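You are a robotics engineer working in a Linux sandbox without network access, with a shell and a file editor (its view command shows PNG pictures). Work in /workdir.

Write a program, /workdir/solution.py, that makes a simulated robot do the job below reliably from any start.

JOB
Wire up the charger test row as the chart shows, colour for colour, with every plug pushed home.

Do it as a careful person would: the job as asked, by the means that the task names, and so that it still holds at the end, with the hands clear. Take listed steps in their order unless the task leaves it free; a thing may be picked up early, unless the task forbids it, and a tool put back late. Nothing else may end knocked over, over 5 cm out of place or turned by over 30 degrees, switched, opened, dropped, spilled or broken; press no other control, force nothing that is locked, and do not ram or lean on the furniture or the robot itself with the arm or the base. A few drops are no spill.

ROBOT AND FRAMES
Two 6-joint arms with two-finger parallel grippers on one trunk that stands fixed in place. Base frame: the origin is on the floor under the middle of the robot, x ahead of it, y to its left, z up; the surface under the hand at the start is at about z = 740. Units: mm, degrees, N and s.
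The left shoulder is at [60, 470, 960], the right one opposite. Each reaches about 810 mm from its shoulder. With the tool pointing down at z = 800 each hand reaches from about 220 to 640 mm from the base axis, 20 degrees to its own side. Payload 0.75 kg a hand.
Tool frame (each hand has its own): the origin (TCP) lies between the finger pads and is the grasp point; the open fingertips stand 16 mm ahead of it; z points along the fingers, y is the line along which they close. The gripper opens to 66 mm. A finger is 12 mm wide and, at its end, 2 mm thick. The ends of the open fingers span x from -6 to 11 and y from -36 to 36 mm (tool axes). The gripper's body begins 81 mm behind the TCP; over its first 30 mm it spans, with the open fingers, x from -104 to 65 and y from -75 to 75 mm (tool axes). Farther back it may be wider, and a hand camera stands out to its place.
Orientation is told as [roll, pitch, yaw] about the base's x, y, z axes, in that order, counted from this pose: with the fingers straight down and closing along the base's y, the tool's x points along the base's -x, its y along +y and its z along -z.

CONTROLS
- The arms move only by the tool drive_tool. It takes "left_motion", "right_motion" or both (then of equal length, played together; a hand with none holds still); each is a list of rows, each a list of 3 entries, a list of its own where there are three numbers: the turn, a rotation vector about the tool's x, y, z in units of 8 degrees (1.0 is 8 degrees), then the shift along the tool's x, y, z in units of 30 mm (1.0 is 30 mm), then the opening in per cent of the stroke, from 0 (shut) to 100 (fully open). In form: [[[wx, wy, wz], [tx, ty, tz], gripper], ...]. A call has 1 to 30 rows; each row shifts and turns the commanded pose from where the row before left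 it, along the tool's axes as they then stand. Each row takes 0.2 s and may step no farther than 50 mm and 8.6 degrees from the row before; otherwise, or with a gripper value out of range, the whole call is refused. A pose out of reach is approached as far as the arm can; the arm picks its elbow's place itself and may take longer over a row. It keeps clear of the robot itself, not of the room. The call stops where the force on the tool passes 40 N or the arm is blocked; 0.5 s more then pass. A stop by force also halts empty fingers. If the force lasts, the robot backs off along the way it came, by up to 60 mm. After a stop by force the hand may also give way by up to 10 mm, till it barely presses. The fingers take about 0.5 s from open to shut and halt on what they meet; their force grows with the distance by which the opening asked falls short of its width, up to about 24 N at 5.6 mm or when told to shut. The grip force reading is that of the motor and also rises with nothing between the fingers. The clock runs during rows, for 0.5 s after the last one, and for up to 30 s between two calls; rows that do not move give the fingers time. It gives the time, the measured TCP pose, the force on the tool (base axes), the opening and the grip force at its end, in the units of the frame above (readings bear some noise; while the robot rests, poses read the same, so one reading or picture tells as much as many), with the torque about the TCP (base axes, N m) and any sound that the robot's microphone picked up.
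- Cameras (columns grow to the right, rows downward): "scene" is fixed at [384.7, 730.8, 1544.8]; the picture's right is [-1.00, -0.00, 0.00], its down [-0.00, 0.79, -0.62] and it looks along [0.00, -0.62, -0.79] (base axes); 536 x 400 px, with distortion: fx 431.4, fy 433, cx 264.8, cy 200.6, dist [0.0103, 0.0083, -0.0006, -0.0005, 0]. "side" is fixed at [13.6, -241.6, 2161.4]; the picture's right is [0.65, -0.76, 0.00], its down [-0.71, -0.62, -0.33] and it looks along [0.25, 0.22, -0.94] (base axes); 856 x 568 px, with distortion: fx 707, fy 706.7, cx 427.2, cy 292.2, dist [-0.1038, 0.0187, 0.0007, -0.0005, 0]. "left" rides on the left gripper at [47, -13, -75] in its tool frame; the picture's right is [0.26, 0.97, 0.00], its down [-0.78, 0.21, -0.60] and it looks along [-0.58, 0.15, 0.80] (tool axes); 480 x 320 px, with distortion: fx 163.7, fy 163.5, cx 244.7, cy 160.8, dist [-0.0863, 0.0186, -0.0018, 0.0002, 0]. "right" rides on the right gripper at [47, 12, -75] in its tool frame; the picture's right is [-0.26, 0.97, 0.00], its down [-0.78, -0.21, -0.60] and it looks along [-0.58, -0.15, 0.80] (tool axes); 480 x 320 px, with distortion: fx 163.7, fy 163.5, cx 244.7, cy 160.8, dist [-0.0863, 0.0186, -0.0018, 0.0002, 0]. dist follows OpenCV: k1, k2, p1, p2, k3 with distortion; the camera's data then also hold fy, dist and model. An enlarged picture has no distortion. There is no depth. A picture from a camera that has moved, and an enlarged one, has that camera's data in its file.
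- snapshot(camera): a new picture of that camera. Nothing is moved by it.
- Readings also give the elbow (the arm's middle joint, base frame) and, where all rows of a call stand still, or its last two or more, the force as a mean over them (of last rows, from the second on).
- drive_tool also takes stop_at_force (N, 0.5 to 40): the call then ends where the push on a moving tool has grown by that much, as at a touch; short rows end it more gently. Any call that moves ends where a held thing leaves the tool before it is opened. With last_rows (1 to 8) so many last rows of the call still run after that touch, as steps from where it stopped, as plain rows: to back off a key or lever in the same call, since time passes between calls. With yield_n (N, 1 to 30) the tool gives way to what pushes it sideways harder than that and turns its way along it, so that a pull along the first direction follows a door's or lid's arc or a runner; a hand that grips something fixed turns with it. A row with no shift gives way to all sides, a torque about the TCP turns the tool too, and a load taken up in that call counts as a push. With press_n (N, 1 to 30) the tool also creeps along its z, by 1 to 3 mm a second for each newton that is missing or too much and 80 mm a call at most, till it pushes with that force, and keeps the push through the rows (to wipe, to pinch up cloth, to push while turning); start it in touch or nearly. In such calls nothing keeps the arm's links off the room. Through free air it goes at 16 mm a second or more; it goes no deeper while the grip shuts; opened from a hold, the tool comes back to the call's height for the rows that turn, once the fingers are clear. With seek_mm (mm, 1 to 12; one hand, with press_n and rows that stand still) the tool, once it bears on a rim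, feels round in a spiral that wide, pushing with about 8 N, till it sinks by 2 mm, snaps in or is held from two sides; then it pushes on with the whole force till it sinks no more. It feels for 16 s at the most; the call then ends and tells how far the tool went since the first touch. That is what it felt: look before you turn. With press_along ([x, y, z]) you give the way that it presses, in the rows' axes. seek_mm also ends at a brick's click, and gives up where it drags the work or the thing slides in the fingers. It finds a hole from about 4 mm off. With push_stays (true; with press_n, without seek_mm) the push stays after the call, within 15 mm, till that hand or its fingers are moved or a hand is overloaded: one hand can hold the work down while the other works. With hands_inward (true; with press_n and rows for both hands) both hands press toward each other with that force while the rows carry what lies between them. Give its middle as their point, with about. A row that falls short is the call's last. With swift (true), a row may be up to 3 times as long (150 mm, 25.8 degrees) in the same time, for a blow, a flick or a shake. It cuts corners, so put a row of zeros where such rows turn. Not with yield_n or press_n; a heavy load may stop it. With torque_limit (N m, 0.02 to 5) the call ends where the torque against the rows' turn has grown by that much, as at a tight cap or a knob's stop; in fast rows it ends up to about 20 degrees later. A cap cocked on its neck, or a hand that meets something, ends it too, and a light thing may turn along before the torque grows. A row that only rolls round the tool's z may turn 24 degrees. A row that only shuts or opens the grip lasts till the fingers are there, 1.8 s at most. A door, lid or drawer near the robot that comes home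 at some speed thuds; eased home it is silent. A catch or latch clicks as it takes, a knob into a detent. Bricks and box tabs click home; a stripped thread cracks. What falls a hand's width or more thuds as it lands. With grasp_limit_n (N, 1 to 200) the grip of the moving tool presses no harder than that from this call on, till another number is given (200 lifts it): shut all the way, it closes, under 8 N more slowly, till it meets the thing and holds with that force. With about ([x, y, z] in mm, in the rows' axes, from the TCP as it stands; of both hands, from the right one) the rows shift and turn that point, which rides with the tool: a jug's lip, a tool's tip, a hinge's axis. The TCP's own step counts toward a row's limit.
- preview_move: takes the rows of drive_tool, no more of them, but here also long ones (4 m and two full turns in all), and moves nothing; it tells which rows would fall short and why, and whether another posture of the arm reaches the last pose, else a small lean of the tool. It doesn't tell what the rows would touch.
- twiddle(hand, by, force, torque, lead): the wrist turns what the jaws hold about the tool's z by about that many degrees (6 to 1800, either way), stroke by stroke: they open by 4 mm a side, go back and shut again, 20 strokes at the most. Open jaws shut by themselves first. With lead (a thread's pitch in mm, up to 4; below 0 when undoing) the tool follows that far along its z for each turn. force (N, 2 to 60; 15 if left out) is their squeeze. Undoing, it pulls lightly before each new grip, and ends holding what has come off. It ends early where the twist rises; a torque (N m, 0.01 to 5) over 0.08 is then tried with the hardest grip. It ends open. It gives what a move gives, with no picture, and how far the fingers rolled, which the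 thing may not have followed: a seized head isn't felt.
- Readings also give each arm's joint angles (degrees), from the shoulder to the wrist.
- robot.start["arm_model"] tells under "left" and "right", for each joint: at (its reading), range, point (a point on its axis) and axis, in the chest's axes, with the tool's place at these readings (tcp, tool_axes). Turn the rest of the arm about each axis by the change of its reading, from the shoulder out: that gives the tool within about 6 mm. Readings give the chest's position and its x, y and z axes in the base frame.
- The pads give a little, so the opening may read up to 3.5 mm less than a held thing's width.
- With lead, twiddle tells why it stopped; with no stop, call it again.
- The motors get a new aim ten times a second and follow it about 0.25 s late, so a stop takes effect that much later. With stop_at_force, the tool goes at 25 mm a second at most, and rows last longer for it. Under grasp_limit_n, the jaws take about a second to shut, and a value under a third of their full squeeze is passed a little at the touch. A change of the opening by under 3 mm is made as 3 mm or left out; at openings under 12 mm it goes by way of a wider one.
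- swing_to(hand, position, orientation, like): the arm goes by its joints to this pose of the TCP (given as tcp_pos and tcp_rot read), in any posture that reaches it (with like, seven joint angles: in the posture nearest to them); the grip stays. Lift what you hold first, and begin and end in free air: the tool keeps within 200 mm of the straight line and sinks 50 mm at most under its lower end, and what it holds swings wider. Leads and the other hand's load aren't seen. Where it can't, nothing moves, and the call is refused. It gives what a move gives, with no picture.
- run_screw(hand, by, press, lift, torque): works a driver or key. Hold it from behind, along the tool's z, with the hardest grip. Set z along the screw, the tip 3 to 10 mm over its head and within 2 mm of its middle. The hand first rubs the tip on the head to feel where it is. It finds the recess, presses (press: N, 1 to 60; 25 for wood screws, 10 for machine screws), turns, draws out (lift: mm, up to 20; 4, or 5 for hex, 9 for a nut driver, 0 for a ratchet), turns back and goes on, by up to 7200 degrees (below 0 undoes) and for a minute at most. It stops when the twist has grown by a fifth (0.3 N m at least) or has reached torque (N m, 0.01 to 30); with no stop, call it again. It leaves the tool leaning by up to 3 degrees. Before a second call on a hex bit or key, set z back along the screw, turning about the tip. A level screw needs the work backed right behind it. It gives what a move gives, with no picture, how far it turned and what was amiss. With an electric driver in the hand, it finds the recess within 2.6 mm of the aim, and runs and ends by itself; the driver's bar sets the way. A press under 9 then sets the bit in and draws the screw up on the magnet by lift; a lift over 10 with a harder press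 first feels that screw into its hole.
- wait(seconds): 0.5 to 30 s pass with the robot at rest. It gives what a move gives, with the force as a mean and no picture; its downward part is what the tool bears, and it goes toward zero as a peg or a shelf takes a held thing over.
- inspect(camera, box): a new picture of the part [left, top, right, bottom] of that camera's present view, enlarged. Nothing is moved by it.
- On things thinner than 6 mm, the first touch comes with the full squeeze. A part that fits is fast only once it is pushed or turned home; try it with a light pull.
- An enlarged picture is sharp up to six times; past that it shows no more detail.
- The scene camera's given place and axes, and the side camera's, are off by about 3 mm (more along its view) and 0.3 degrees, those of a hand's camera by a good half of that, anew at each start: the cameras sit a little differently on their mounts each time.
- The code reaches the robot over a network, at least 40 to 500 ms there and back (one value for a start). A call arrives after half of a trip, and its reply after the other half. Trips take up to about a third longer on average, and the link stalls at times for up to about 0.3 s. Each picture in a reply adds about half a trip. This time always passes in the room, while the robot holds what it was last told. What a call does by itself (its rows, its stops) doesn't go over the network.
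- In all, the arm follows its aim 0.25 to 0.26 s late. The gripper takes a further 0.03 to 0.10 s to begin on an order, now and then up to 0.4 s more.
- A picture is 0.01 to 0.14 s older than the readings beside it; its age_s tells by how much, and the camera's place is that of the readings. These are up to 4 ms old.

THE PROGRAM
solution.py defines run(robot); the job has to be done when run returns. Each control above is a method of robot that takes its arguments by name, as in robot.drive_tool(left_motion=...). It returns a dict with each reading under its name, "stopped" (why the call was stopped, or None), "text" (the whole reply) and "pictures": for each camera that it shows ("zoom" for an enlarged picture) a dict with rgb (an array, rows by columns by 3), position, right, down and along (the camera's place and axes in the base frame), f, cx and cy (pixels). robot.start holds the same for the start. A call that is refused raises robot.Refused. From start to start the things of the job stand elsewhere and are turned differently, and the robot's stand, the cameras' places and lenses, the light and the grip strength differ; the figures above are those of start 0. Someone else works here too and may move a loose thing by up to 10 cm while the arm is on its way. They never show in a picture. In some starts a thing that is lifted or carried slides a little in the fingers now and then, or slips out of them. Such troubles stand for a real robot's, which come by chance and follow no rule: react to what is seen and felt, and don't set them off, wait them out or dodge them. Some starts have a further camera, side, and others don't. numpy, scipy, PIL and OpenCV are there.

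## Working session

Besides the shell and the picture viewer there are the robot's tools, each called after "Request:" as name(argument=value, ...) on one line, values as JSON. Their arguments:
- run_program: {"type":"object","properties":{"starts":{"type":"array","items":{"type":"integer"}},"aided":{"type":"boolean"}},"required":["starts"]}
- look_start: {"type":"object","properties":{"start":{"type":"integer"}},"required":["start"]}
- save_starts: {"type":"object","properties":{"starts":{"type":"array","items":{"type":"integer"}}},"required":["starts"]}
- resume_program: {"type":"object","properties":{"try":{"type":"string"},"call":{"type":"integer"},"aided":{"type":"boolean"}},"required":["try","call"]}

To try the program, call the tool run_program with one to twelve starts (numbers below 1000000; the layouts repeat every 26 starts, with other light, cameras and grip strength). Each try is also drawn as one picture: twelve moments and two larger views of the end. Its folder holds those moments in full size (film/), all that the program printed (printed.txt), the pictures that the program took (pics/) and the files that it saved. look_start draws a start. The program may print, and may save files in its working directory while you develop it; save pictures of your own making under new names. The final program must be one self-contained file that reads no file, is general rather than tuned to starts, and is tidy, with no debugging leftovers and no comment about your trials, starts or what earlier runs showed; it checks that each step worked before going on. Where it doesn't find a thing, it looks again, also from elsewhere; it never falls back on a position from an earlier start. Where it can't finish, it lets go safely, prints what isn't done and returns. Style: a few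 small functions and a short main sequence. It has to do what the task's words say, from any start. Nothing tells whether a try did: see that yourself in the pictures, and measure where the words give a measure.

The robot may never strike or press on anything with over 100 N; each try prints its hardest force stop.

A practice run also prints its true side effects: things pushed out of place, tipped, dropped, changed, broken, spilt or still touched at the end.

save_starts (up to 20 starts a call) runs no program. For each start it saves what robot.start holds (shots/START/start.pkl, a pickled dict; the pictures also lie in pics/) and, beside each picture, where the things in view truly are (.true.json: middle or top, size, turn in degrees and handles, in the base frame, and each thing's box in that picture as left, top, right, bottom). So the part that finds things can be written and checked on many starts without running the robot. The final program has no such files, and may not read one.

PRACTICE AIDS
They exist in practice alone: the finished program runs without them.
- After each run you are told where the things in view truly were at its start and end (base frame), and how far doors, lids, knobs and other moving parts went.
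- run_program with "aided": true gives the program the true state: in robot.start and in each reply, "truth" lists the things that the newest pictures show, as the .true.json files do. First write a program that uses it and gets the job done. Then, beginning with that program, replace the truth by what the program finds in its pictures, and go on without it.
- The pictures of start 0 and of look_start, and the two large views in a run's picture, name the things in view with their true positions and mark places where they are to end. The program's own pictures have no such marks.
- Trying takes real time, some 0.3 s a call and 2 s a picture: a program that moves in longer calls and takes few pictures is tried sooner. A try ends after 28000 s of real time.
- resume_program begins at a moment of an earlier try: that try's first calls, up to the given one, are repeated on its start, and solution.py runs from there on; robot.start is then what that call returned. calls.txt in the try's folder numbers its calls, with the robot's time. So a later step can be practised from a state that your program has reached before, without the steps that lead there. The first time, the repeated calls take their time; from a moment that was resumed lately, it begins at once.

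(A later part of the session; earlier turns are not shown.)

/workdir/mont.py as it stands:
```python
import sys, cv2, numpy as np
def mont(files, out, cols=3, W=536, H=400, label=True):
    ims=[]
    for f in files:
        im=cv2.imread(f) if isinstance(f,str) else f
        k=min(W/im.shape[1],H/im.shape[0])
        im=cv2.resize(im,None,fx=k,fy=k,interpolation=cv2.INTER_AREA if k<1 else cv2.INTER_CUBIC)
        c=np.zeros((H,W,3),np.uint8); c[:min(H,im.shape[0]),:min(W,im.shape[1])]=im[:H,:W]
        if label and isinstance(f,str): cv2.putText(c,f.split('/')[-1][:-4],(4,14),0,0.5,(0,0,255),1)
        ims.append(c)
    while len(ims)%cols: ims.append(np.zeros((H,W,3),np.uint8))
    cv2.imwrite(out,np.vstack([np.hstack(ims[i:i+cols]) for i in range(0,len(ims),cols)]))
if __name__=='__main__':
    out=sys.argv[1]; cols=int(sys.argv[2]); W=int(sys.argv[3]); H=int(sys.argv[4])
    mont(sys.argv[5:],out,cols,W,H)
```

Request:
run_program(starts=[4,8,10,12,14,16,18,19])

```text
start 4: the program ran to its end; ended at 2581 s after 1441 calls; force stops 2, the hardest at 40 N; side effects: none; picture: runs/031_start4/film.png
truly, at the start (base frame, mm): red lead middle [484.0, 133.0, 743.0]; red plug middle [499.0, 295.0, 746.0], turned -7.0 degrees; red plug middle [483.0, -30.0, 746.0], turned -176.0 degrees; yellow lead middle [336.0, -267.0, 744.0]; yellow plug middle [319.0, -100.0, 746.0], turned 6.0 degrees; yellow plug middle [344.0, -435.0, 746.0], turned 179.0 degrees; green lead middle [387.0, 6.0, 742.0]; green plug middle [463.0, 312.0, 746.0], turned -13.0 degrees; green plug middle [312.0, -298.0, 746.0], turned 178.0 degrees; black lead middle [405.0, -23.0, 744.0]; black plug middle [284.0, 129.0, 746.0], turned 48.0 degrees; black plug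 middle [470.0, -207.0, 746.0], turned -174.0 degrees; blue lead middle [292.0, -54.0, 742.0]; blue plug middle [354.0, 255.0, 746.0], turned -11.0 degrees; blue plug middle [230.0, -363.0, 746.0], turned 169.0 degrees; white lead middle [473.0, 262.0, 744.0]
truly, at the end (base frame, mm): red lead middle [463.0, 218.0, 757.0]; red plug middle [539.0, 144.0, 774.0], turned -96.0 degrees; red plug middle [552.0, 269.0, 770.0], turned -96.0 degrees; yellow lead middle [443.0, 39.0, 758.0]; yellow plug middle [534.0, 105.0, 774.0], turned -96.0 degrees; yellow plug middle [519.0, -46.0, 770.0], turned -99.0 degrees; green lead middle [408.0, -141.0, 749.0]; green plug middle [486.0, -363.0, 770.0], turned -97.0 degrees; green plug middle [531.0, 65.0, 774.0], turned -96.0 degrees; black lead middle [423.0, -63.0, 756.0]; black plug middle [506.0, -174.0, 774.0], turned -96.0 degrees; black plug middle [526.0, 25.0, 774.0], turned -94.0 degrees; blue lead middle [404.0, 14.0, 760.0]; blue plug middle [501.0, -214.0, 774.0], turned -96.0 degrees; blue plug middle [546.0, 215.0, 808.0], turned -96.0 degrees; white lead middle [427.0, -164.0, 766.0]

start 8: the program ran to its end; ended at 2263 s after 1385 calls; force stops 6, the hardest at 40 N; side effects: none; picture: runs/031_start8/film.png
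truly, at the start (base frame, mm): red lead middle [470.0, 150.0, 743.0]; red plug middle [497.0, 310.0, 746.0], turned -8.0 degrees; red plug middle [442.0, -10.0, 746.0], turned 171.0 degrees; yellow lead middle [349.0, -304.0, 743.0]; yellow plug middle [371.0, -137.0, 746.0], turned -7.0 degrees; yellow plug middle [328.0, -470.0, 746.0], turned 173.0 degrees; green lead middle [316.0, -89.0, 742.0]; green plug middle [362.0, 223.0, 746.0], turned -9.0 degrees; green plug middle [265.0, -400.0, 746.0], turned 171.0 degrees; black lead middle [402.0, -14.0, 743.0]; black plug middle [423.0, 183.0, 749.0], turned -6.0 degrees; black plug middle [382.0, -212.0, 746.0], turned 174.0 degrees; blue lead middle [317.0, 94.0, 742.0]; blue plug middle [352.0, 408.0, 746.0], turned -6.0 degrees; blue plug middle [280.0, -219.0, 746.0], turned 172.0 degrees; white lead middle [452.0, 257.0, 743.0]
truly, at the end (base frame, mm): red lead middle [462.0, 216.0, 760.0]; red plug middle [552.0, 269.0, 770.0], turned -95.0 degrees; red plug middle [539.0, 144.0, 774.0], turned -93.0 degrees; yellow lead middle [443.0, 33.0, 759.0]; yellow plug middle [518.0, -48.0, 770.0], turned -94.0 degrees; green lead middle [385.0, -137.0, 751.0]; green plug middle [531.0, 65.0, 774.0], turned -95.0 degrees; green plug middle [486.0, -363.0, 770.0], turned -97.0 degrees; black lead middle [426.0, -67.0, 755.0]; black plug middle [506.0, -174.0, 774.0], turned -95.0 degrees; black plug middle [526.0, 25.0, 774.0], turned -93.0 degrees; blue lead middle [403.0, 14.0, 760.0]; blue plug middle [546.0, 215.0, 807.0], turned -95.0 degrees; blue plug middle [501.0, -213.0, 773.0], turned -96.0 degrees; white lead middle [437.0, -172.0, 779.0]; white plug middle [497.0, -253.0, 774.0], turned -95.0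 degrees

start 10: the program ran to its end; ended at 2776 s after 1557 calls; force stops 3, the hardest at 40 N; side effects: none; picture: runs/031_start10/film.png
truly, at the start (base frame, mm): red lead middle [441.0, 304.0, 743.0]; red plug middle [474.0, 464.0, 746.0], turned -12.0 degrees; red plug middle [408.0, 144.0, 746.0], turned 168.0 degrees; yellow lead middle [254.0, -107.0, 743.0]; yellow plug middle [315.0, 50.0, 746.0], turned -19.0 degrees; yellow plug middle [186.0, -261.0, 746.0], turned 155.0 degrees; green lead middle [332.0, 65.0, 743.0]; green plug middle [409.0, 371.0, 746.0], turned -14.0 degrees; green plug middle [256.0, -241.0, 746.0], turned 166.0 degrees; black lead middle [346.0, 135.0, 743.0]; black plug middle [360.0, 331.0, 746.0], turned -10.0 degrees; black plug middle [328.0, -60.0, 746.0], turned 164.0 degrees; blue lead middle [254.0, 145.0, 742.0]; blue plug middle [298.0, 457.0, 746.0], turned -8.0 degrees; blue plug middle [209.0, -167.0, 746.0], turned 172.0 degrees; white lead middle [321.0, 352.0, 743.0]
truly, at the end (base frame, mm): red lead middle [411.0, 365.0, 758.0]; red plug middle [502.0, 419.0, 770.0], turned -96.0 degrees; red plug middle [489.0, 294.0, 774.0], turned -94.0 degrees; yellow lead middle [393.0, 187.0, 761.0]; yellow plug middle [469.0, 103.0, 770.0], turned -95.0 degrees; yellow plug middle [485.0, 255.0, 775.0], turned -95.0 degrees; green lead middle [334.0, 8.0, 753.0]; green plug middle [436.0, -213.0, 770.0], turned -97.0 degrees; green plug middle [481.0, 215.0, 774.0], turned -95.0 degrees; black lead middle [373.0, 86.0, 755.0]; black plug middle [477.0, 175.0, 774.0], turned -96.0 degrees; black plug middle [456.0, -24.0, 774.0], turned -96.0 degrees; blue lead middle [352.0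, 163.0, 761.0]; blue plug middle [496.0, 365.0, 808.0], turned -94.0 degrees; blue plug middle [451.0, -63.0, 774.0], turned -97.0 degrees; white lead middle [375.0, -19.0, 771.0]

start 12: the program ran to its end; ended at 2194 s after 1454 calls; force stops 4, the hardest at 40 N; side effects: none; picture: runs/031_start12/film.png
truly, at the start (base frame, mm): red lead middle [503.0, 218.0, 743.0]; red plug middle [502.0, 381.0, 746.0], turned 1.0 degrees; red plug middle [496.0, 55.0, 746.0], turned 174.0 degrees; yellow lead middle [431.0, -208.0, 743.0]; yellow plug middle [439.0, -40.0, 746.0], turned -3.0 degrees; yellow plug middle [423.0, -376.0, 746.0], turned 177.0 degrees; green lead middle [381.0, -96.0, 742.0]; green plug middle [412.0, 218.0, 746.0], turned -6.0 degrees; green plug middle [348.0, -409.0, 746.0], turned 174.0 degrees; black lead middle [520.0, 65.0, 743.0]; black plug middle [567.0, 258.0, 746.0], turned -14.0 degrees; black plug middle [457.0, -122.0, 746.0], turned 161.0 degrees; blue lead middle [385.0, 50.0, 743.0]; blue plug middle [401.0, 366.0, 746.0], turned -3.0 degrees; blue plug middle [395.0, -263.0, 746.0], turned -168.0 degrees; white lead middle [437.0, 293.0, 743.0]
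truly, at the end (base frame, mm): red lead middle [513.0, 269.0, 760.0]; red plug middle [589.0, 195.0, 774.0], turned -96.0 degrees; red plug middle [602.0, 319.0, 771.0], turned -96.0 degrees; yellow lead middle [498.0, 73.0, 759.0]; yellow plug middle [585.0, 155.0, 774.0], turned 45.0 degrees; yellow plug middle [569.0, 3.0, 770.0], turned -97.0 degrees; green lead middle [440.0, -82.0, 752.0]; green plug middle [581.0, 115.0, 774.0], turned -96.0 degrees; black lead middle [475.0, -10.0, 756.0]; black plug middle [556.0, -124.0, 774.0], turned -96.0 degrees; black plug middle [577.0, 76.0, 774.0], turned -99.0 degrees; blue lead middle [455.0, 51.0, 762.0]; blue plug middle [596.0, 265.0, 808.0], turned -95.0 degrees; blue plug middle [551.0, -164.0, 774.0], turned -96.0 degrees; white lead middle [474.0, -121.0, 773.0]; white plug middle [547.0, -204.0, 774.0], turned -95.0 degrees

start 14: the program ran to its end; ended at 2188 s after 1257 calls; force stops 1, the hardest at 40 N; side effects: none; picture: runs/031_start14/film.png
truly, at the start (base frame, mm): red lead middle [536.0, 357.0, 743.0]; red plug middle [573.0, 516.0, 746.0], turned -13.0 degrees; red plug middle [499.0, 198.0, 746.0], turned 167.0 degrees; yellow lead middle [417.0, -156.0, 743.0]; yellow plug middle [411.0, 12.0, 746.0], turned -6.0 degrees; yellow plug middle [433.0, -323.0, 746.0], turned -177.0 degrees; green lead middle [367.0, 43.0, 742.0]; green plug middle [396.0, 357.0, 746.0], turned -5.0 degrees; green plug middle [338.0, -272.0, 746.0], turned 175.0 degrees; black lead middle [448.0, 144.0, 743.0]; black plug middle [469.0, 341.0, 746.0], turned -5.0 degrees; black plug middle [429.0, -53.0, 746.0], turned 176.0 degrees; blue lead middle [356.0, 200.0,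 742.0]; blue plug middle [406.0, 511.0, 746.0], turned -9.0 degrees; blue plug middle [306.0, -112.0, 746.0], turned 171.0 degrees; white lead middle [455.0, 309.0, 743.0]
truly, at the end (base frame, mm): red lead middle [513.0, 365.0, 760.0]; red plug middle [602.0, 419.0, 771.0], turned -96.0 degrees; red plug middle [589.0, 293.0, 774.0], turned -92.0 degrees; yellow lead middle [536.0, 156.0, 787.0]; yellow plug middle [569.0, 103.0, 770.0], turned 83.0 degrees; yellow plug middle [584.0, 255.0, 775.0], turned -95.0 degrees; green lead middle [434.0, 12.0, 752.0]; green plug middle [581.0, 215.0, 774.0], turned -95.0 degrees; green plug middle [536.0, -213.0, 770.0], turned -97.0 degrees; black lead middle [473.0, 88.0, 755.0]; black plug middle [555.0, -23.0, 774.0], turned -98.0 degrees; black plug middle [576.0, 175.0, 773.0], turned -94.0 degrees; blue lead middle [453.0, 162.0, 762.0]; blue plug middle [596.0, 365.0, 809.0], turned -94.0 degrees; blue plug middle [551.0, -63.0, 774.0], turned -97.0 degrees; white lead middle [475.0, -15.0, 771.0]

start 16: the program ran to its end; ended at 2650 s after 1729 calls; force stops 15, the hardest at 40 N; side effects: none; picture: runs/031_start16/film.png
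truly, at the start (base frame, mm): red lead middle [485.0, 193.0, 743.0]; red plug middle [526.0, 351.0, 746.0], turned -16.0 degrees; red plug middle [442.0, 35.0, 746.0], turned 162.0 degrees; yellow lead middle [331.0, -337.0, 743.0]; yellow plug middle [333.0, -170.0, 746.0], turned -1.0 degrees; yellow plug middle [326.0, -505.0, 746.0], turned 175.0 degrees; green lead middle [394.0, -123.0, 743.0]; green plug middle [472.0, 182.0, 746.0], turned -15.0 degrees; green plug middle [316.0, -427.0, 746.0], turned 173.0 degrees; black lead middle [372.0, -68.0, 745.0]; black plug middle [409.0, 126.0, 746.0], turned -8.0 degrees; black plug middle [306.0, -254.0, 747.0], turned 148.0 degrees; blue lead middle [252.0, -161.0, 742.0]; blue plug middle [257.0, 155.0, 746.0], turned -1.0 degrees; blue plug middle [247.0, -476.0, 746.0], turned 179.0 degrees; white lead middle [397.0, 126.0, 743.0]
truly, at the end (base frame, mm): red lead middle [413.0, 168.0, 759.0]; red plug middle [489.0, 94.0, 774.0], turned -95.0 degrees; red plug middle [502.0, 219.0, 770.0], turned -96.0 degrees; yellow lead middle [393.0, -12.0, 759.0]; yellow plug middle [485.0, 54.0, 774.0], turned -95.0 degrees; yellow plug middle [469.0, -97.0, 770.0], turned -97.0 degrees; green lead middle [338.0, -180.0, 751.0]; green plug middle [436.0, -413.0, 770.0], turned -97.0 degrees; green plug middle [481.0, 15.0, 774.0], turned -95.0 degrees; black lead middle [372.0, -115.0, 756.0]; black plug middle [456.0, -223.0, 774.0], turned -97.0 degrees; black plug middle [477.0, -25.0, 774.0], turned -96.0 degrees; blue lead middle [353.0, -37.0, 762.0]; blue plug middle [496.0, 165.0, 808.0], turned -96.0 degrees; blue plug middle [451.0, -263.0, 775.0], turned -96.0 degrees; white lead middle [377.0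, -211.0, 774.0]

start 18: the program ran to its end; ended at 2724 s after 1716 calls; force stops 11, the hardest at 40 N; side effects: none; picture: runs/031_start18/film.png
truly, at the start (base frame, mm): red lead middle [445.0, 126.0, 743.0]; red plug middle [453.0, 289.0, 746.0], turned -3.0 degrees; red plug middle [437.0, -37.0, 746.0], turned 177.0 degrees; yellow lead middle [373.0, -253.0, 743.0]; yellow plug middle [329.0, -91.0, 746.0], turned 14.0 degrees; yellow plug middle [412.0, -416.0, 746.0], turned -166.0 degrees; green lead middle [276.0, 36.0, 742.0]; green plug middle [308.0, 348.0, 746.0], turned 1.0 degrees; green plug middle [249.0, -277.0, 746.0], turned 175.0 degrees; black lead middle [340.0, 87.0, 744.0]; black plug middle [381.0, 280.0, 746.0], turned -6.0 degrees; black plug middle [268.0, -97.0, 746.0], turned 156.0 degrees; blue lead middle [296.0, -28.0, 743.0]; blue plug middle [274.0, 284.0, 746.0], turned -5.0 degrees; blue plug middle [315.0, -341.0, 746.0], turned -175.0 degrees; white lead middle [331.0, 164.0, 743.0]
truly, at the end (base frame, mm): red lead middle [413.0, 268.0, 757.0]; red plug middle [489.0, 194.0, 774.0], turned -95.0 degrees; red plug middle [502.0, 319.0, 770.0], turned -96.0 degrees; yellow lead middle [394.0, 88.0, 759.0]; yellow plug middle [469.0, 3.0, 770.0], turned -97.0 degrees; yellow plug middle [485.0, 155.0, 775.0], turned -95.0 degrees; green lead middle [336.0, -87.0, 751.0]; green plug middle [436.0, -313.0, 770.0], turned -97.0 degrees; green plug middle [480.0, 115.0, 774.0], turned -95.0 degrees; black lead middle [378.0, -7.0, 758.0]; black plug middle [476.0, 75.0, 775.0], turned -96.0 degrees; black plug middle [456.0, -123.0, 774.0], turned -96.0 degrees; blue lead middle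 [353.0, 65.0, 762.0]; blue plug middle [451.0, -163.0, 774.0], turned -97.0 degrees; blue plug middle [496.0, 265.0, 808.0], turned -95.0 degrees; white lead middle [376.0, -116.0, 770.0]

start 19: the program ran to its end; ended at 2500 s after 1598 calls; force stops 2, the hardest at 40 N; side effects: none; picture: runs/031_start19/film.png
truly, at the start (base frame, mm): red lead middle [500.0, 148.0, 743.0]; red plug middle [546.0, 304.0, 746.0], turned -16.0 degrees; red plug middle [453.0, -9.0, 746.0], turned 164.0 degrees; yellow lead middle [443.0, -343.0, 743.0]; yellow plug middle [423.0, -176.0, 746.0], turned 7.0 degrees; yellow plug middle [463.0, -510.0, 746.0], turned -173.0 degrees; green lead middle [356.0, -177.0, 742.0]; green plug middle [330.0, 136.0, 746.0], turned 5.0 degrees; green plug middle [375.0, -492.0, 746.0], turned -176.0 degrees; black lead middle [485.0, -57.0, 743.0]; black plug middle [523.0, 138.0, 746.0], turned -16.0 degrees; black plug middle [461.0, -254.0, 746.0], turned 174.0 degrees; blue lead middle [300.0, 89.0, 742.0]; blue plug middle [326.0, 403.0, 746.0], turned -5.0 degrees; blue plug middle [274.0, -225.0, 746.0], turned 175.0 degrees; white lead middle [405.0, 216.0, 743.0]
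truly, at the end (base frame, mm): red lead middle [463.0, 219.0, 759.0]; red plug middle [552.0, 269.0, 770.0], turned -97.0 degrees; red plug middle [539.0, 144.0, 774.0], turned -95.0 degrees; yellow lead middle [445.0, 41.0, 756.0]; yellow plug middle [535.0, 105.0, 774.0], turned -96.0 degrees; yellow plug middle [519.0, -47.0, 770.0], turned -98.0 degrees; green lead middle [384.0, -142.0, 752.0]; green plug middle [486.0, -364.0, 770.0], turned -96.0 degrees; green plug middle [531.0, 65.0, 774.0], turned -95.0 degrees; black lead middle [423.0, -63.0, 758.0]; black plug middle [506.0, -174.0, 774.0], turned -96.0 degrees; black plug middle [526.0, 26.0, 774.0], turned -99.0 degrees; blue lead middle [403.0, 14.0, 762.0]; blue plug middle [501.0, -213.0, 774.0], turned -97.0 degrees; blue plug middle [546.0, 215.0, 808.0], turned -96.0 degrees; white lead middle [425.0, -167.0, 771.0]
```

```bash
cd /workdir; cat w.sh v.sh; grep -H '^END' runs/031_start*/o.txt; python3 mont.py m.png 2 760 400 $(for s in 4 8 10 12 14 16 18 19; do ls runs/031_start$s/end_*.jpg | tail -1; done)
```

```text
#!/bin/bash
# only the steps that are not a plain direct insertion
./v.sh $1 ${2:-170} | grep -E '\||LOST|END' | sed 's/None None inf None/NONE/; s/SETBACK outer/SB/; s/another lead has come up with the plug/SNAG/; s/something is under the fingers/UNDER/; s/the fingers have not.*/MISS/; s/ (\([0-9]*\), \(-\?[0-9]*\)) r/ r/; s/STOP force/F/g; s/lay down/lay/; s/insert \([LR]\) [0-9]/ins \1/; s/stage \([LR]\) [0-9]/stg \1/; s/ tw -\?[0-9]$//; s/ cl 0 0//; s/ r -\?[0-4]\([ |]\)/\1/; s/tug [a-z]* /tug /' | grep -vE 'ins [LR]( cl [0-9] [0-9])?\|HOME$'
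#!/bin/bash
grep -E 'JOB|HOME|SETBACK|SHORT|END|plan|tug|settle|STOP|lay down|HEARD.*(pop|thud)|LOST|FAILED|RESEATED|no tug' $1/o.txt | sed -E 's/\(0.0, (-?[0-9]+)[^)]*\)/\1/; s/ t ([0-9]+)\.[0-9]* call [0-9]*/ t\1/; s/  */ /g; s/settle.*twist ([-0-9]*).*/settle \1/; s/STOP (left|right) .*(force|leav|left the|block).*/STOP \2/; s/SETBACK (outer )?stopped.*//; s/ 6\. *\] \[ *0\. 0\. / /; s/HEARD //; s/plan //; s/clutter/cl/; s/ lies/ r/; s/(pop|thud) (left|right).*/\U\1/' | cut -c1-110 | awk '{printf "%s%s", (/^(JOB|LOST|END)/?"\n":" |"), $0}' | sed -E 's/\[ /[/g; s/ \]/]/g; s/([0-9])\.[0-9]*/\1/g; s/(HOME|RESEATED) [a-z]* -?[0-9]*/\1/; s/^JOB //; s/ try /#/; s/\| /|/g; s/ \|/|/g; s/ [0-9]+\] \[-?[0-9]+ -?[0-9]+ / /g; s/left/L/g; s/right/R/g; s/ twist/ tw/' | cut -c1-${2:-260}; echo
runs/031_start10/o.txt:END 14 {} real 1548.1286971569061
runs/031_start12/o.txt:END 14 {} real 1382.323210477829
runs/031_start14/o.txt:END 14 {} real 1234.5803077220917
runs/031_start16/o.txt:END 14 {} real 1597.6748473644257
runs/031_start18/o.txt:END 14 {} real 1684.3086307048798
runs/031_start19/o.txt:END 14 {} real 1444.0833299160004
runs/031_start4/o.txt:END 14 {} real 1473.5521886348724
runs/031_start8/o.txt:END 14 {} real 1268.9163205623627
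```

View /workdir/m.png

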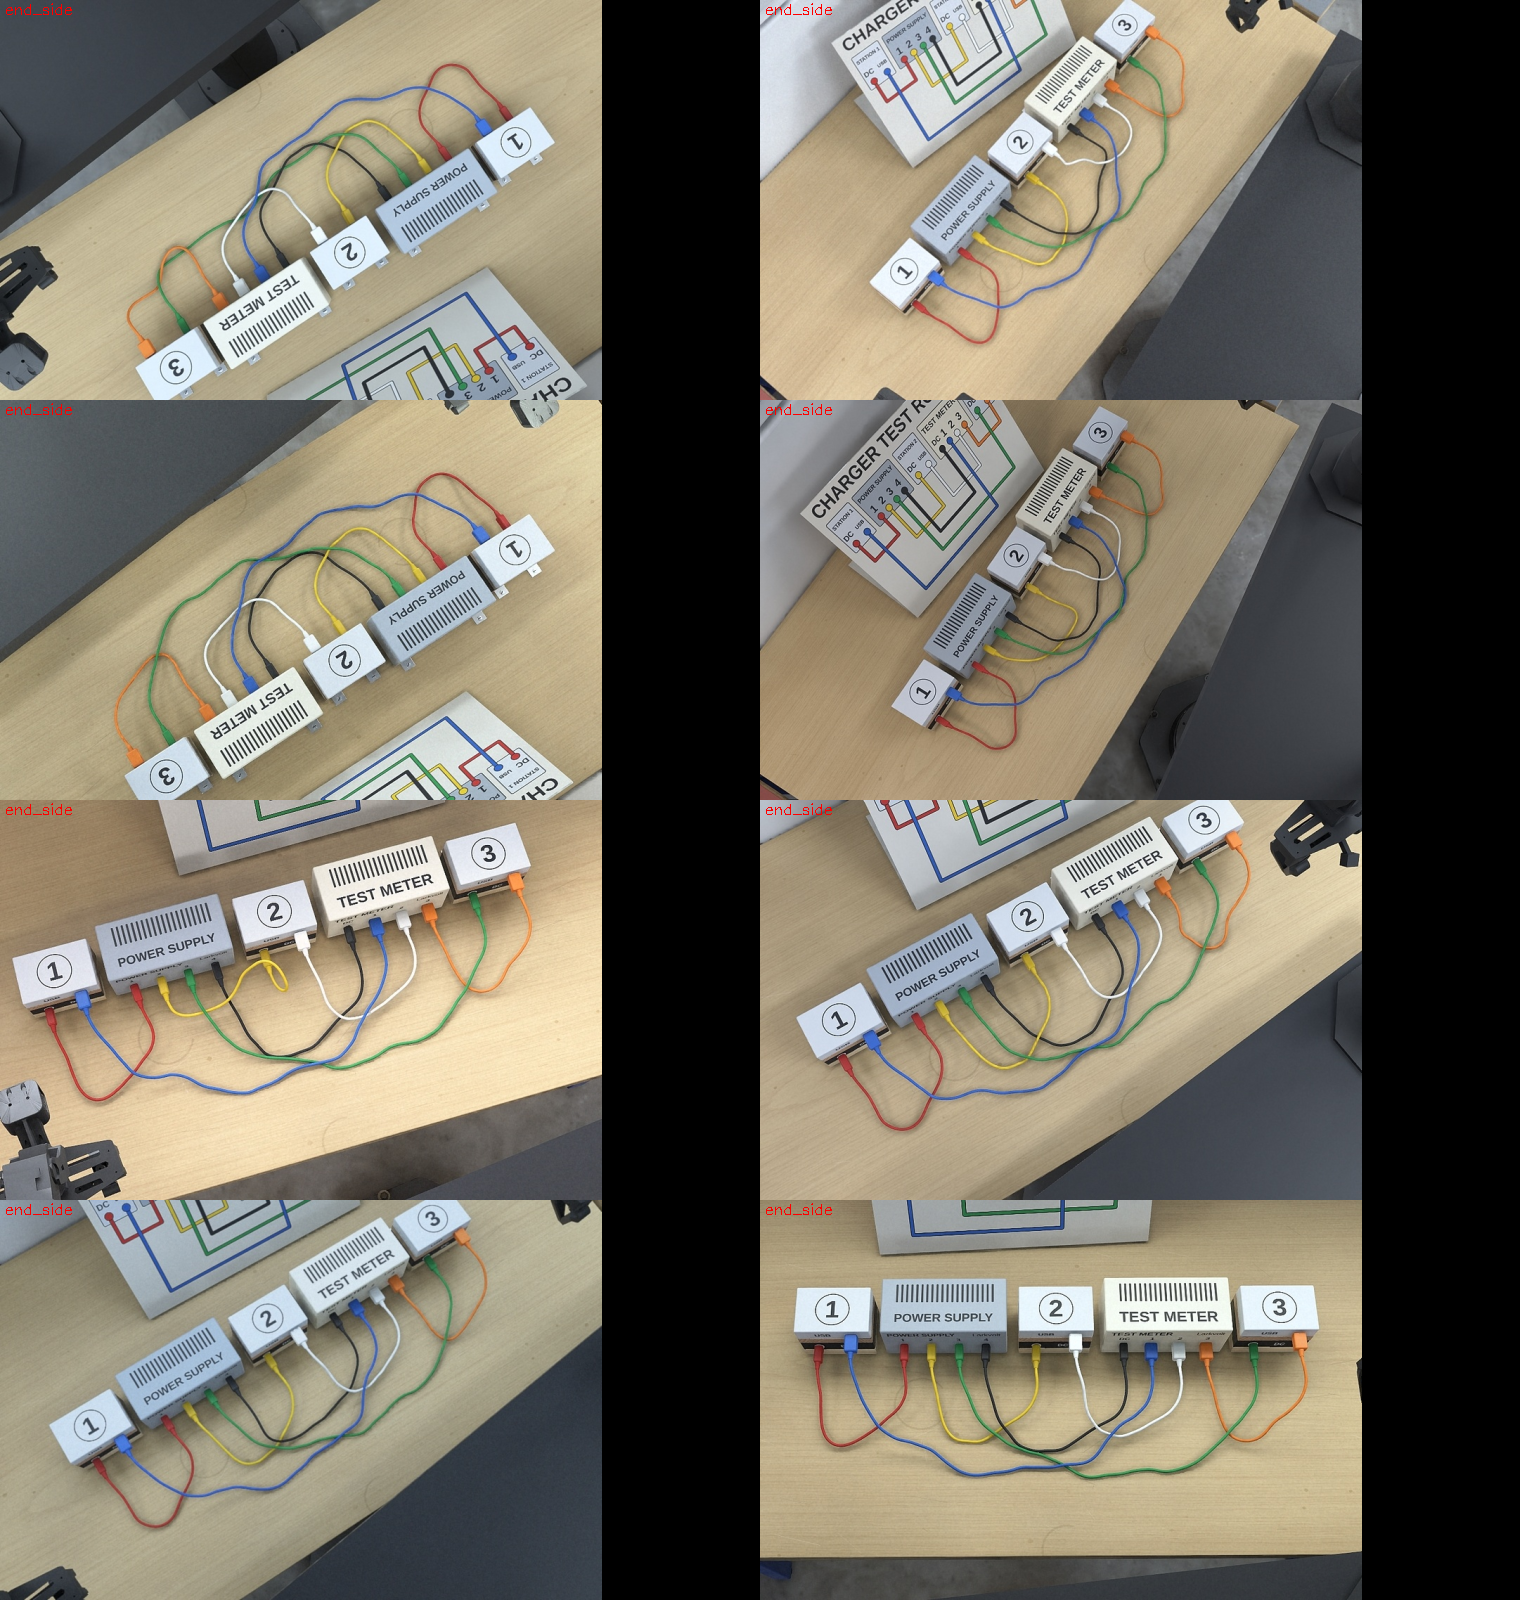

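```bash
cd /workdir && cat > w.sh <<'E'
#!/bin/bash
# only the steps that are not a plain direct insertion
./v.sh $1 400 | grep -E '\||LOST|END' | sed -E "s/ \('HOIST', '([LR])', '([^']*)'\)/ H\1\2/; s/ None#/#/" | sed 's/None None inf None/NONE/; s/SETBACK outer/SB/; s/another lead has come up with the plug/SNAG/; s/something is under the fingers/UNDER/; s/the fingers have not[a-z ]*/MISS/; s/ (\([0-9]*\), \(-\?[0-9]*\)) r/ r/; s/STOP force/F/g; s/lay down/lay/; s/insert \([LR]\) [0-9]/ins \1/; s/stage \([LR]\) [0-9]/stg \1/; s/ tw -\?[0-9]$//; s/ cl 0 0//; s/ r -\?[0-4]\([ |]\)/\1/; s/tug [a-z]* /tug /' | grep -vE "${3:-ins [LR]( cl [0-9] [0-9])?\|HOME$}" | cut -c1-${2:-170}
E
for s in 4 8 10 12 14 16 18 19; do echo "== $s $(grep -c ^JOB runs/031_start$s/o.txt)"; ./w.sh runs/031_start$s; done
```

```text
== 4 23
orange -219 [-138 -298 -90] HR[-60 -159 90]#0 t83|stg R cl 4 0|lay [-100 -180 90]
red 219 [-69 366 90] HL[-65 148 -80]#0 t371|stg L cl 7 0|lay [-100 100 -60]
black 99 [-45 -137 -80] HR[-52 203 80]#0 t684|stg R|lay [-100 120 60]
white -27 [-155 177 -110] HR[-75 26 90]#0 t1091|stg R|SETBACK the hand is held back|lay [-200 20 -60]
white -27 [-200 24 -60] HR[-75 46 90]#1 t1208|ins R|F|HOME
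yellow 179 [-146 -376 -80] HR[-90 177 80]#0 t1555|stg R|lay [-100 40 -30]
green 139 [-194 -247 -90] HR[-135 201 90]#0 t1919|stg R|lay [-180 140 90] tw 1|SB the hand is held back
green 139 [-182 140 80]#1 t2132|ins L|F|HOME
blue -139 [-209 311 90] HL[-228 -173 -100]#0 t2263|stg L|lay [-200 -60 -30]
END 14 {} real 1473
== 8 26
orange -219 [-102 -374 -90] HR[-60 -159 90]#0 t78|ins R|F|HOME
red 219 [-95 55 -90] HL[-65 148 -80]#0 t271|ins L|settle -5|HOME
yellow 179 [-159 -414 -90] HR[-75 222 90]#0 t493|stg R|lay [-100 80 0]
black 99 [-132 -150 -90] HR[-75 209 90]#0 t831|ins R|F|HOME
white -27 [-171 170 -110] HR[-75 66 90]#0 t1068|stg R|lay [-100 -80 -90]
white -27 [-111 -80 -100]#1 t1209|turn R 3 r 62 cl 13 8|tug [-66 -56 -78] R 0 by [-50 86 0]|SB MISS
white -27 [-117 -69 -110]#2 t1299|turn R 1 r 60 cl 9 7|tug [-66 -59 -90] R 1 by [-41 -154 0]|SB MISS
white -27 [-119 -68 -120]#3 t1376|turn R 3 r 66 cl 9 8|tug [-53 -147 -90] R 3 by [-121 -70 0]|SB MISS
white -179 [-87 -282 -100]#0 t1469|ins R r -22|settle 21|HOME
green 139 [-198 279 90]#0 t1692|ins L|settle 0|F|HOME
green -292 [-230 -355 -90]#0 t1835|ins R|F|
green -292 [-231 -354 -90]#1 t1862|ins R|F|
green -292 [-231 -352 -90]#2 t1881|stg R|lay [-140 -340 -30]
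green -292 [-138 -346 -40]#3 t1934|ins R|F|
blue 292 [-228 469 90]#0 t2088|ins L|settle 2|HOME
END 14 {} real 1268
== 10 25
black 99 [-149 215 90]#0 t469|stg L cl 12 3|SB SNAG
black 99 [-147 214 90]#1 t517|stg L cl 13 2|tug [-143 155 -84] L 1 by [69 -40 0]
white -179 [-201 435 90] HL[-150 -321 -100]#0 t702|stg L|lay [-120 -160 0]
red 219 [-78 62 -90] HL[-60 163 -90]#0 t1097|stg L cl 0 6|SB SNAG
red 346 [-45 388 80] HL[-75 456 90]#0 t1185|stg L|lay [-100 440 90]
yellow 179 [-191 261 100]#0 t1734|ins L|F|F|F|HOME
green -292 [-119 290 70] HL[-182 -312 -100]#0 t1909|stg L cl 0 1|SB SNAG
green 139 [-189 -337 -100] HR[-182 152 100]#0 t2033|stg R r -7|lay [-120 -0 30] tw 0|SB the hand is held back
blue -139 [-242 -248 -90]#0 t2518|stg R|lay [-140 -180 -30]
END 14 {} real 1548
== 12 27
yellow 179 [-119 -364 -90] HR[-135 162 90]#0 t240|stg R|lay [-240 -120 -90]
yellow 179 [-60 273 80]#1 t480|stg L r -5 cl 12 0|lay [-100 180 60]
orange -219 [-44 -407 -90] HR[-60 -159 90]#0 t604|stg R|lay [-100 -180 90]
orange -219 [-105 -140 70]#1 t759|turn R 4 r 87|lay [-100 -220 -0] tw 58
orange -219 [-165 -171 70]#2 t804|ins R r -7 cl 3 0|HOME
black 99 [-111 -108 -100] HR[-254 156 120]#0 t928|stg R|lay [-160 0 0] tw -1|SB the hand is held back
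black -99 [-39 -164 0]#0 t1033|ins R|settle 2|HOME
black 99 [-165 3 30]#1 t1099|ins L|SB the hand is held back
black 99 [-181 8 40]#2 t1135|stg R cl 15 1|tug [-228 -35 48] R 0 by [-31 -115 0]
black 99 [-246 -81 70]#3 t1161|stg R|lay [-240 20 30]
black 99 [-240 17 50]#4 t1212|ins L|settle -0|HOME
white -179 [-173 478 90] HL[-268 -205 -110]#0 t1337|stg L|lay [-240 -80 0]
white -27 [-180 65 90]#0 t1520|stg L cl 12 2|lay [-160 0 0] tw -1|SB the hand is held back
white -27 [-167 8 30]#1 t1580|ins R cl 3 6|settle 1|HOME
green -292 [-189 -407 -90]#0 t1738|ins R|settle 0|HOME
blue -139 [-167 -264 -80]#0 t1931|ins R|settle 0|HOME
blue 292 [-218 376 90]#0 t2050|ins L|settle -0|HOME
LOST black 99 -1
black 99 [-14 101 -3]#5 t2140|ins L r -8 cl 7 0|F|F|F|F|RESEATED
END 14 {} real 1382
== 14 22
orange -219 [-105 -324 -90] HR[-60 -159 90]#0 t82|stg R cl 8 0|lay [-100 -180 90]
black -99 [-137 254 90] HL[-52 -163 -80]#0 t377|stg L cl 7 0|lay [-100 -120 -60]
black -99 [-97 -126 -60]#1 t482|ins L r 6|HOME
white -179 [-116 389 80] HL[-74 -201 -80]#0 t687|stg L|lay [-120 -120 0]
white -27 [-150 76 80]#0 t887|stg L cl 5 7|lay [-100 20 30]
yellow 27 [-161 -79 90] HL[-75 -42 -90]#0 t1267|stg L|lay [-100 140 90]
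yellow 27 [-102 138 100]#1 t1410|ins L r 24|settle 0|HOME
yellow 179 [-41 182 140]#0 t1502|stg L|lay [-100 180 90]
yellow 179 [-107 182 140]#1 t1549|ins L|F|HOME
green 139 [-212 246 90]#0 t1793|stg L cl 15 0|lay [-100 160 0]
blue -139 [-252 -216 -90]#0 t2092|ins R|settle -0|HOME
END 14 {} real 1234
== 16 36
orange -219 [-90 -270 -90] HR[-60 -159 90]#0 t85|ins R cl 4 0|settle 0|F|F|FAILED|lay [-100 -440 -90]
black -99 [-86 -229 -80]#0 t556|stg R r 39 cl 5 5|SB SNAG
black -99 [-81 -246 -80]#1 t590|stg R r 17 cl 7 5|tug [-96 -198 -72] R 0 by [25 96 0]
yellow 179 [-141 -60 100] HR[-150 242 90]#0 t926|ins R cl 1 0|F|F||lay [-100 120 0] tw 0|F|
yellow 179 [-15 159 0]#1 t1090|stg L r -27|SB the plug is not as it was
white -179 [-164 83 -100] HR[-61 -365 -70]#0 t1209|stg R|lay [-100 -380 -60]
green 139 [-111 -323 -90] HR[-57 192 80]#0 t1493|stg R cl 21 36|tug [-113 -273 -90] R 0 by [-36 135 0]|pop, POP
LOST orange -346 False
LOST orange -219 False
LOST yellow 179 -2
yellow 179 [-15 179 2]#2 t1546|ins L r 26 cl 8 0|RESEATED
orange -219 [-89 -263 10]#2 t1695|turn R 2 r -54|lay [-120 -320 -90] tw 31
blue -139 [-194 -374 -80]#0 t2061|stg R|lay [-160 -320 -60]
blue -139 [-159 -320 -50]#1 t2138|ins R cl 0 2|F|
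blue -139 [-159 -322 -50]#2 t2157|ins R cl 0 2|F|
blue -139 [-161 -323 -50]#3 t2173|stg R cl 0 1|lay [-100 -360 -60]
blue -139 [-101 -357 -60]#4 t2249|ins R cl 0 4|F|
blue 292 [-249 247 100] HR[-180 342 90]#0 t2269|stg R|lay [-160 240 30] tw 4|SB the hand is held back
blue -139 [-152 -269 -80]#5 t2467|ins R cl 5 0|tug [-158 -164 84] R 0 by [31 115 0]
blue -139 [-141 -158 -100]#6 t2513|ins R r -15 cl 13 0|HOME
LOST orange -346 -2
orange -346 [-15 -344 -4]#2 t2591|ins R|F|F|F|F|F|F|F|RESEATED
END 14 {} real 1597
== 18 27
yellow 179 [-141 -83 110] HR[-120 222 90]#0 t79|stg R cl 13 0|lay [-100 120 60]
black -99 [-129 294 90] HL[-52 -163 -80]#0 t506|stg L|lay [-120 -80 -90]
black 99 [-119 -80 -80] HR[-105 209 90]#0 t615|stg R|lay [-100 -20 -60]
black 99 [-78 -18 -60]#1 t715|stg L r -40|lay [-100 0 -30] tw -33
black 99 [-104 2 -30]#2 t792|ins L r -42|settle -0|F|F|F|F|F|F|F|F|F|F|FAILED|lay [-100 120 0]
black 99 [-96 122 10]#3 t1103|ins L r -30|settle -0|lay [-100 120 30]
black -99 [-114 -194 -80]#1 t1195|ins R r 6|settle 1|HOME
black 99 [-81 128 10]#4 t1275|ins L r -9|HOME
white -27 [-185 6 -80] HR[-75 66 90]#0 t1628|stg R cl 0 2|SETBACK the hand is held back|lay [-100 0 0]
white -27 [-96 -2 0] HR[-75 66 90]#1 t1714|ins R|F||lay [-100 0 0]
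green 139 [-204 -275 -90] HR[-135 201 90]#0 t2062|stg R|lay [-180 140 90] tw -0|SB the hand is held back
blue -139 [-245 293 100] HL[-120 -202 -90]#0 t2377|stg L cl 0 2|lay [-100 0 30]
END 14 {} real 1684
== 19 29
red 219 [-81 59 -100] HL[-60 163 -90]#0 t251|ins L|F|
yellow 179 [-95 -113 110] HR[-194 257 100]#0 t446|stg R|lay [-100 80 0]
black 99 [-50 -185 -90] HR[-105 209 90]#0 t743|stg R|lay [-180 160 90]
black -99 [-93 -216 -100]#0 t848|stg R|lay [-100 -160 -90]
black 99 [-207 201 100]#1 t1009|stg L cl 7 0|SB SNAG
black 99 [-204 200 100]#2 t1064|ins L|tug [-195 155 -78] L 0 by [42 -42 0]
white -27 [-116 111 -70] HR[-75 66 90]#0 t1235|ins R cl 0 23|tug [-140 195 -90] L 0 by [-40 69 0]
white -179 [-155 500 60] HL[-240 -201 -100]#0 t1339|stg L cl 0 3|lay [-180 60 60]
white -27 [-176 185 30] HR[-75 66 90]#1 t1441|ins R cl 0 5|SB the hand is held back
white -179 [-159 50 30]#1 t1513|stg R cl 8 2|lay [-100 -20 0]
white -27 [-195 48 100]#2 t1674|stg R cl 12 0|tug [-186 2 -72] R 1 by [60 -103 0]
green 139 [-113 -431 -80] HR[-120 201 90]#0 t1882|stg R|lay [-180 140 90] tw 1|SB the hand is held back
green 139 [-177 143 100]#1 t2066|ins L|F|HOME
blue -139 [-254 461 90] HL[-228 -173 -100]#0 t2168|stg L cl 0 3|lay [-220 -0 30]
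END 14 {} real 1444
```

```bash
cd /workdir && grep -A7 'JOB green (0.0, -292' runs/031_start8/o.txt | grep -v '\[d' | cut -c1-330 | head -24; grep -A9 'JOB blue (0.0, -139.*try [12] ' runs/031_start16/o.txt | grep -v '\[d' | cut -c1-330; grep -B4 -A1 'held back' runs/031_start{4,12}/o.txt | cut -c1-260 | head -50
```

```text
JOB green (0.0, -292.0, 29.9) [-230.2 -355.2    6. ] [  0.   0. -90.] None try 0 t 1835.8 call 1096
  sight green [-231.1 -353.6    4.5] [ -0.9   0.7 -94.9] 51 1.0 merit 32.2 under -1.7
  plan insert right 0.58 (30, 0) lies -0.9 clutter 0 0
  sight green [-231.1 -353.5    5.9] [ -3.9   0.2 -95.3] 47 0.96 merit 28.5 under -0.4
    l [ 0.05 -0.93  7.98] [ 0.14  0.19 -0.06] [-5.4 -5.1  5.8]
    l [0.19 0.19 3.65] [-0.19  0.08 -0.15] [-6.7 -5.   5.5]
--
JOB green (0.0, -292.0, 29.9) [-231.8 -354.8    6. ] [  0.   0. -90.] None try 1 t 1862.9 call 1113
  sight green [-232.2 -353.2    4.9] [ -0.3   0.7 -95.2] 51 1.0 merit 31.4 under -1.3
  plan insert right 0.56 (30, 0) lies -0.3 clutter 0 0
  sight green [-232.2 -353.8    5.8] [ -1.7  -0.2 -95.3] 49 1.0 merit 32.3 under -0.4
    l [ 0.35 -1.3   6.93] [0.12 0.4  0.23] [-8.  -5.3  4.4]
    l [-0.83 -1.22  2.69] [0.47 1.04 0.34] [-6.7 -5.7  9.4]
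--
JOB green (0.0, -292.0, 29.9) [-231.8 -352.8    6. ] [  0.   0. -90.] None try 2 t 1881.6 call 1128
  sight green [-234.1 -353.2    4.6] [ -1.   -0.5 -95. ] 53 1.0 merit 31.6 under -1.6
  plan stage right 0.49 (20, 0) lies -1.0 clutter 0 0
  sight green [-234.  -352.9    5.6] [ -1.6  -0.  -95. ] 50 0.98 merit 32.5 under -0.5
    l [0.68 0.37 7.31] [-0.29 -0.37  0.05] [-8.8 -4.2  4.8]
    l [ 0.46 -0.15  2.85] [-0.48 -0.36  0.17] [-7.5 -4.9  4.6]
--
JOB green (0.0, -292.0, 29.9) [-138.2 -346.2    6. ] [  0.   0. -40.] None try 3 t 1934.2 call 1162
  sight green [-138.9 -344.4    3.4] [ -0.    0.1 -45.3] 50 0.96 merit 31.7 under -2.6
  plan insert right 0.5 (30, 0) lies -0.0 clutter 0 0
JOB blue (0.0, -139.5, 33.9) [-159.8 -320.8    6. ] [  0.   0. -50.] None try 1 t 2138.4 call 1399
  sight blue [-159.4 -320.5    4.4] [ -0.5   1.8 -50.8] 53 0.96 merit 31.0 under -2.1
  plan insert right 0.91 (25, 0) lies -0.5 clutter 0 2
  sight blue [-159.2 -320.7    5.4] [ -2.3   1.7 -51.3] 50 0.96 merit 27.8 under -1.2
    l [-1.32 -0.06  7.64] [ 0.18 -0.09 -0.  ] [-7.5 -4.   6.5]
    l [-0.31  0.98  2.86] [-0.11 -0.52 -0.04] [-6.7 -3.9  6. ]
    l [-0.06 -0.18  0.9 ] [-0.04 -0.61 -0.4 ] [-11.9  -2.6  15.9]
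  lowered [-0.06 -0.18  0.9 ] [-0.04 -0.61 -0.4 ]
--
JOB blue (0.0, -139.5, 33.9) [-159.8 -322.2    6. ] [  0.   0. -50.] None try 2 t 2157.0 call 1412
  sight blue [-161.2 -322.5    4.7] [  0.4   1.1 -50.8] 54 1.0 merit 31.9 under -1.5
  plan insert right 0.98 (25, 0) lies 0.4 clutter 0 2
  sight blue [-161.4 -322.7    5.5] [ -1.2   1.1 -51.1] 51 0.98 merit 31.2 under -0.9
    l [-0.4  -0.69  6.73] [0.26 0.39 0.31] [-5.8 -2.2  5.9]
    l [-0.46 -0.18  3.16] [0.01 0.37 0.09] [-7.7 -5.   6.3]
    l [0.45 0.2  0.92] [-0.05  0.32 -0.35] [-11.4  -0.6  16.6]
  lowered [0.45 0.2  0.92] [-0.05  0.32 -0.35]
runs/031_start4/o.txt-  lowered [-1.78  0.36 -0.11] [1.57 0.7  4.37]
runs/031_start4/o.txt-  held white [-1.9  0.9 15.3] [-178.8   44.5    0.5] 14 0.78 merit 6.0 open 16.8 moved [-2.39  0.07  0.76 -0.5  -9.22 -0.28]
runs/031_start4/o.txt-    [d131]
runs/031_start4/o.txt-  rides green [] []
runs/031_start4/o.txt:  SETBACK the hand is held back
runs/031_start4/o.txt-  lay down [-200.    20.     9.1] [  0.  -0. -60.] twist -0.7764916575935104
--
runs/031_start4/o.txt-  lay down [-180.   140.     7.5] [ 0. -0. 90.] twist 1.3554076250216127
runs/031_start4/o.txt-    l [-2.23 -1.96 -3.81] [1.71 1.83 5.64] [-3.2 -6.   9.2]
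runs/031_start4/o.txt-    l [ 1.24 -0.75 -1.6 ] [0.87 2.11 6.4 ] [-4.8 -7.8  1. ]
runs/031_start4/o.txt-  lowered [ 1.24 -0.75 -1.6 ] [0.87 2.11 6.4 ]
runs/031_start4/o.txt:  SETBACK outer the hand is held back
runs/031_start4/o.txt-  look [-63.75 378.75   6.  ] left
--
runs/031_start12/o.txt-    [f128]
runs/031_start12/o.txt-  lay down [-160.     0.     7.5] [0. 0. 0.] twist -1.33319541961815
runs/031_start12/o.txt-    l [-0.3  -0.51 -0.6 ] [1.3  2.34 4.26] [-14.5 -17.8   7. ]
runs/031_start12/o.txt-  lowered [-0.3  -0.51 -0.6 ] [1.3  2.34 4.26]
runs/031_start12/o.txt:  SETBACK outer the hand is held back
runs/031_start12/o.txt-  look [-63.75 378.75   6.  ] left
--
runs/031_start12/o.txt-    l [-0.39  2.41  2.08] [ 0.65 -0.96  1.96] [-12.8  22.6  12.5]
runs/031_start12/o.txt-  EASED [-15.9  25.6  16.8]
runs/031_start12/o.txt-    l [0.21 1.26 2.15] [ 0.12 -0.22  1.13] [-15.9  25.6  16.8]
runs/031_start12/o.txt-  lowered [1.   0.11 2.26] [-0.09  0.16  1.96]
runs/031_start12/o.txt:  SETBACK outer the hand is held back
runs/031_start12/o.txt-  look [-206.25 -135.75    6.  ] right
--
runs/031_start12/o.txt-  lay down [-160.     0.    10.6] [0. 0. 0.] twist -1.8823538601988616
runs/031_start12/o.txt-    l [0.45 0.07 2.41] [-0.27 -0.34  3.19] [-14.8  20.6   4. ]
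runs/031_start12/o.txt-    l [0.82 0.04 0.31] [-0.77 -0.28  3.02] [-8.3 13.8  7.2]
runs/031_start12/o.txt-  lowered [0.82 0.04 0.31] [-0.77 -0.28  3.02]
runs/031_start12/o.txt:  SETBACK outer the hand is held back
runs/031_start12/o.txt-  look [-128.25  -89.25    6.  ] right
```

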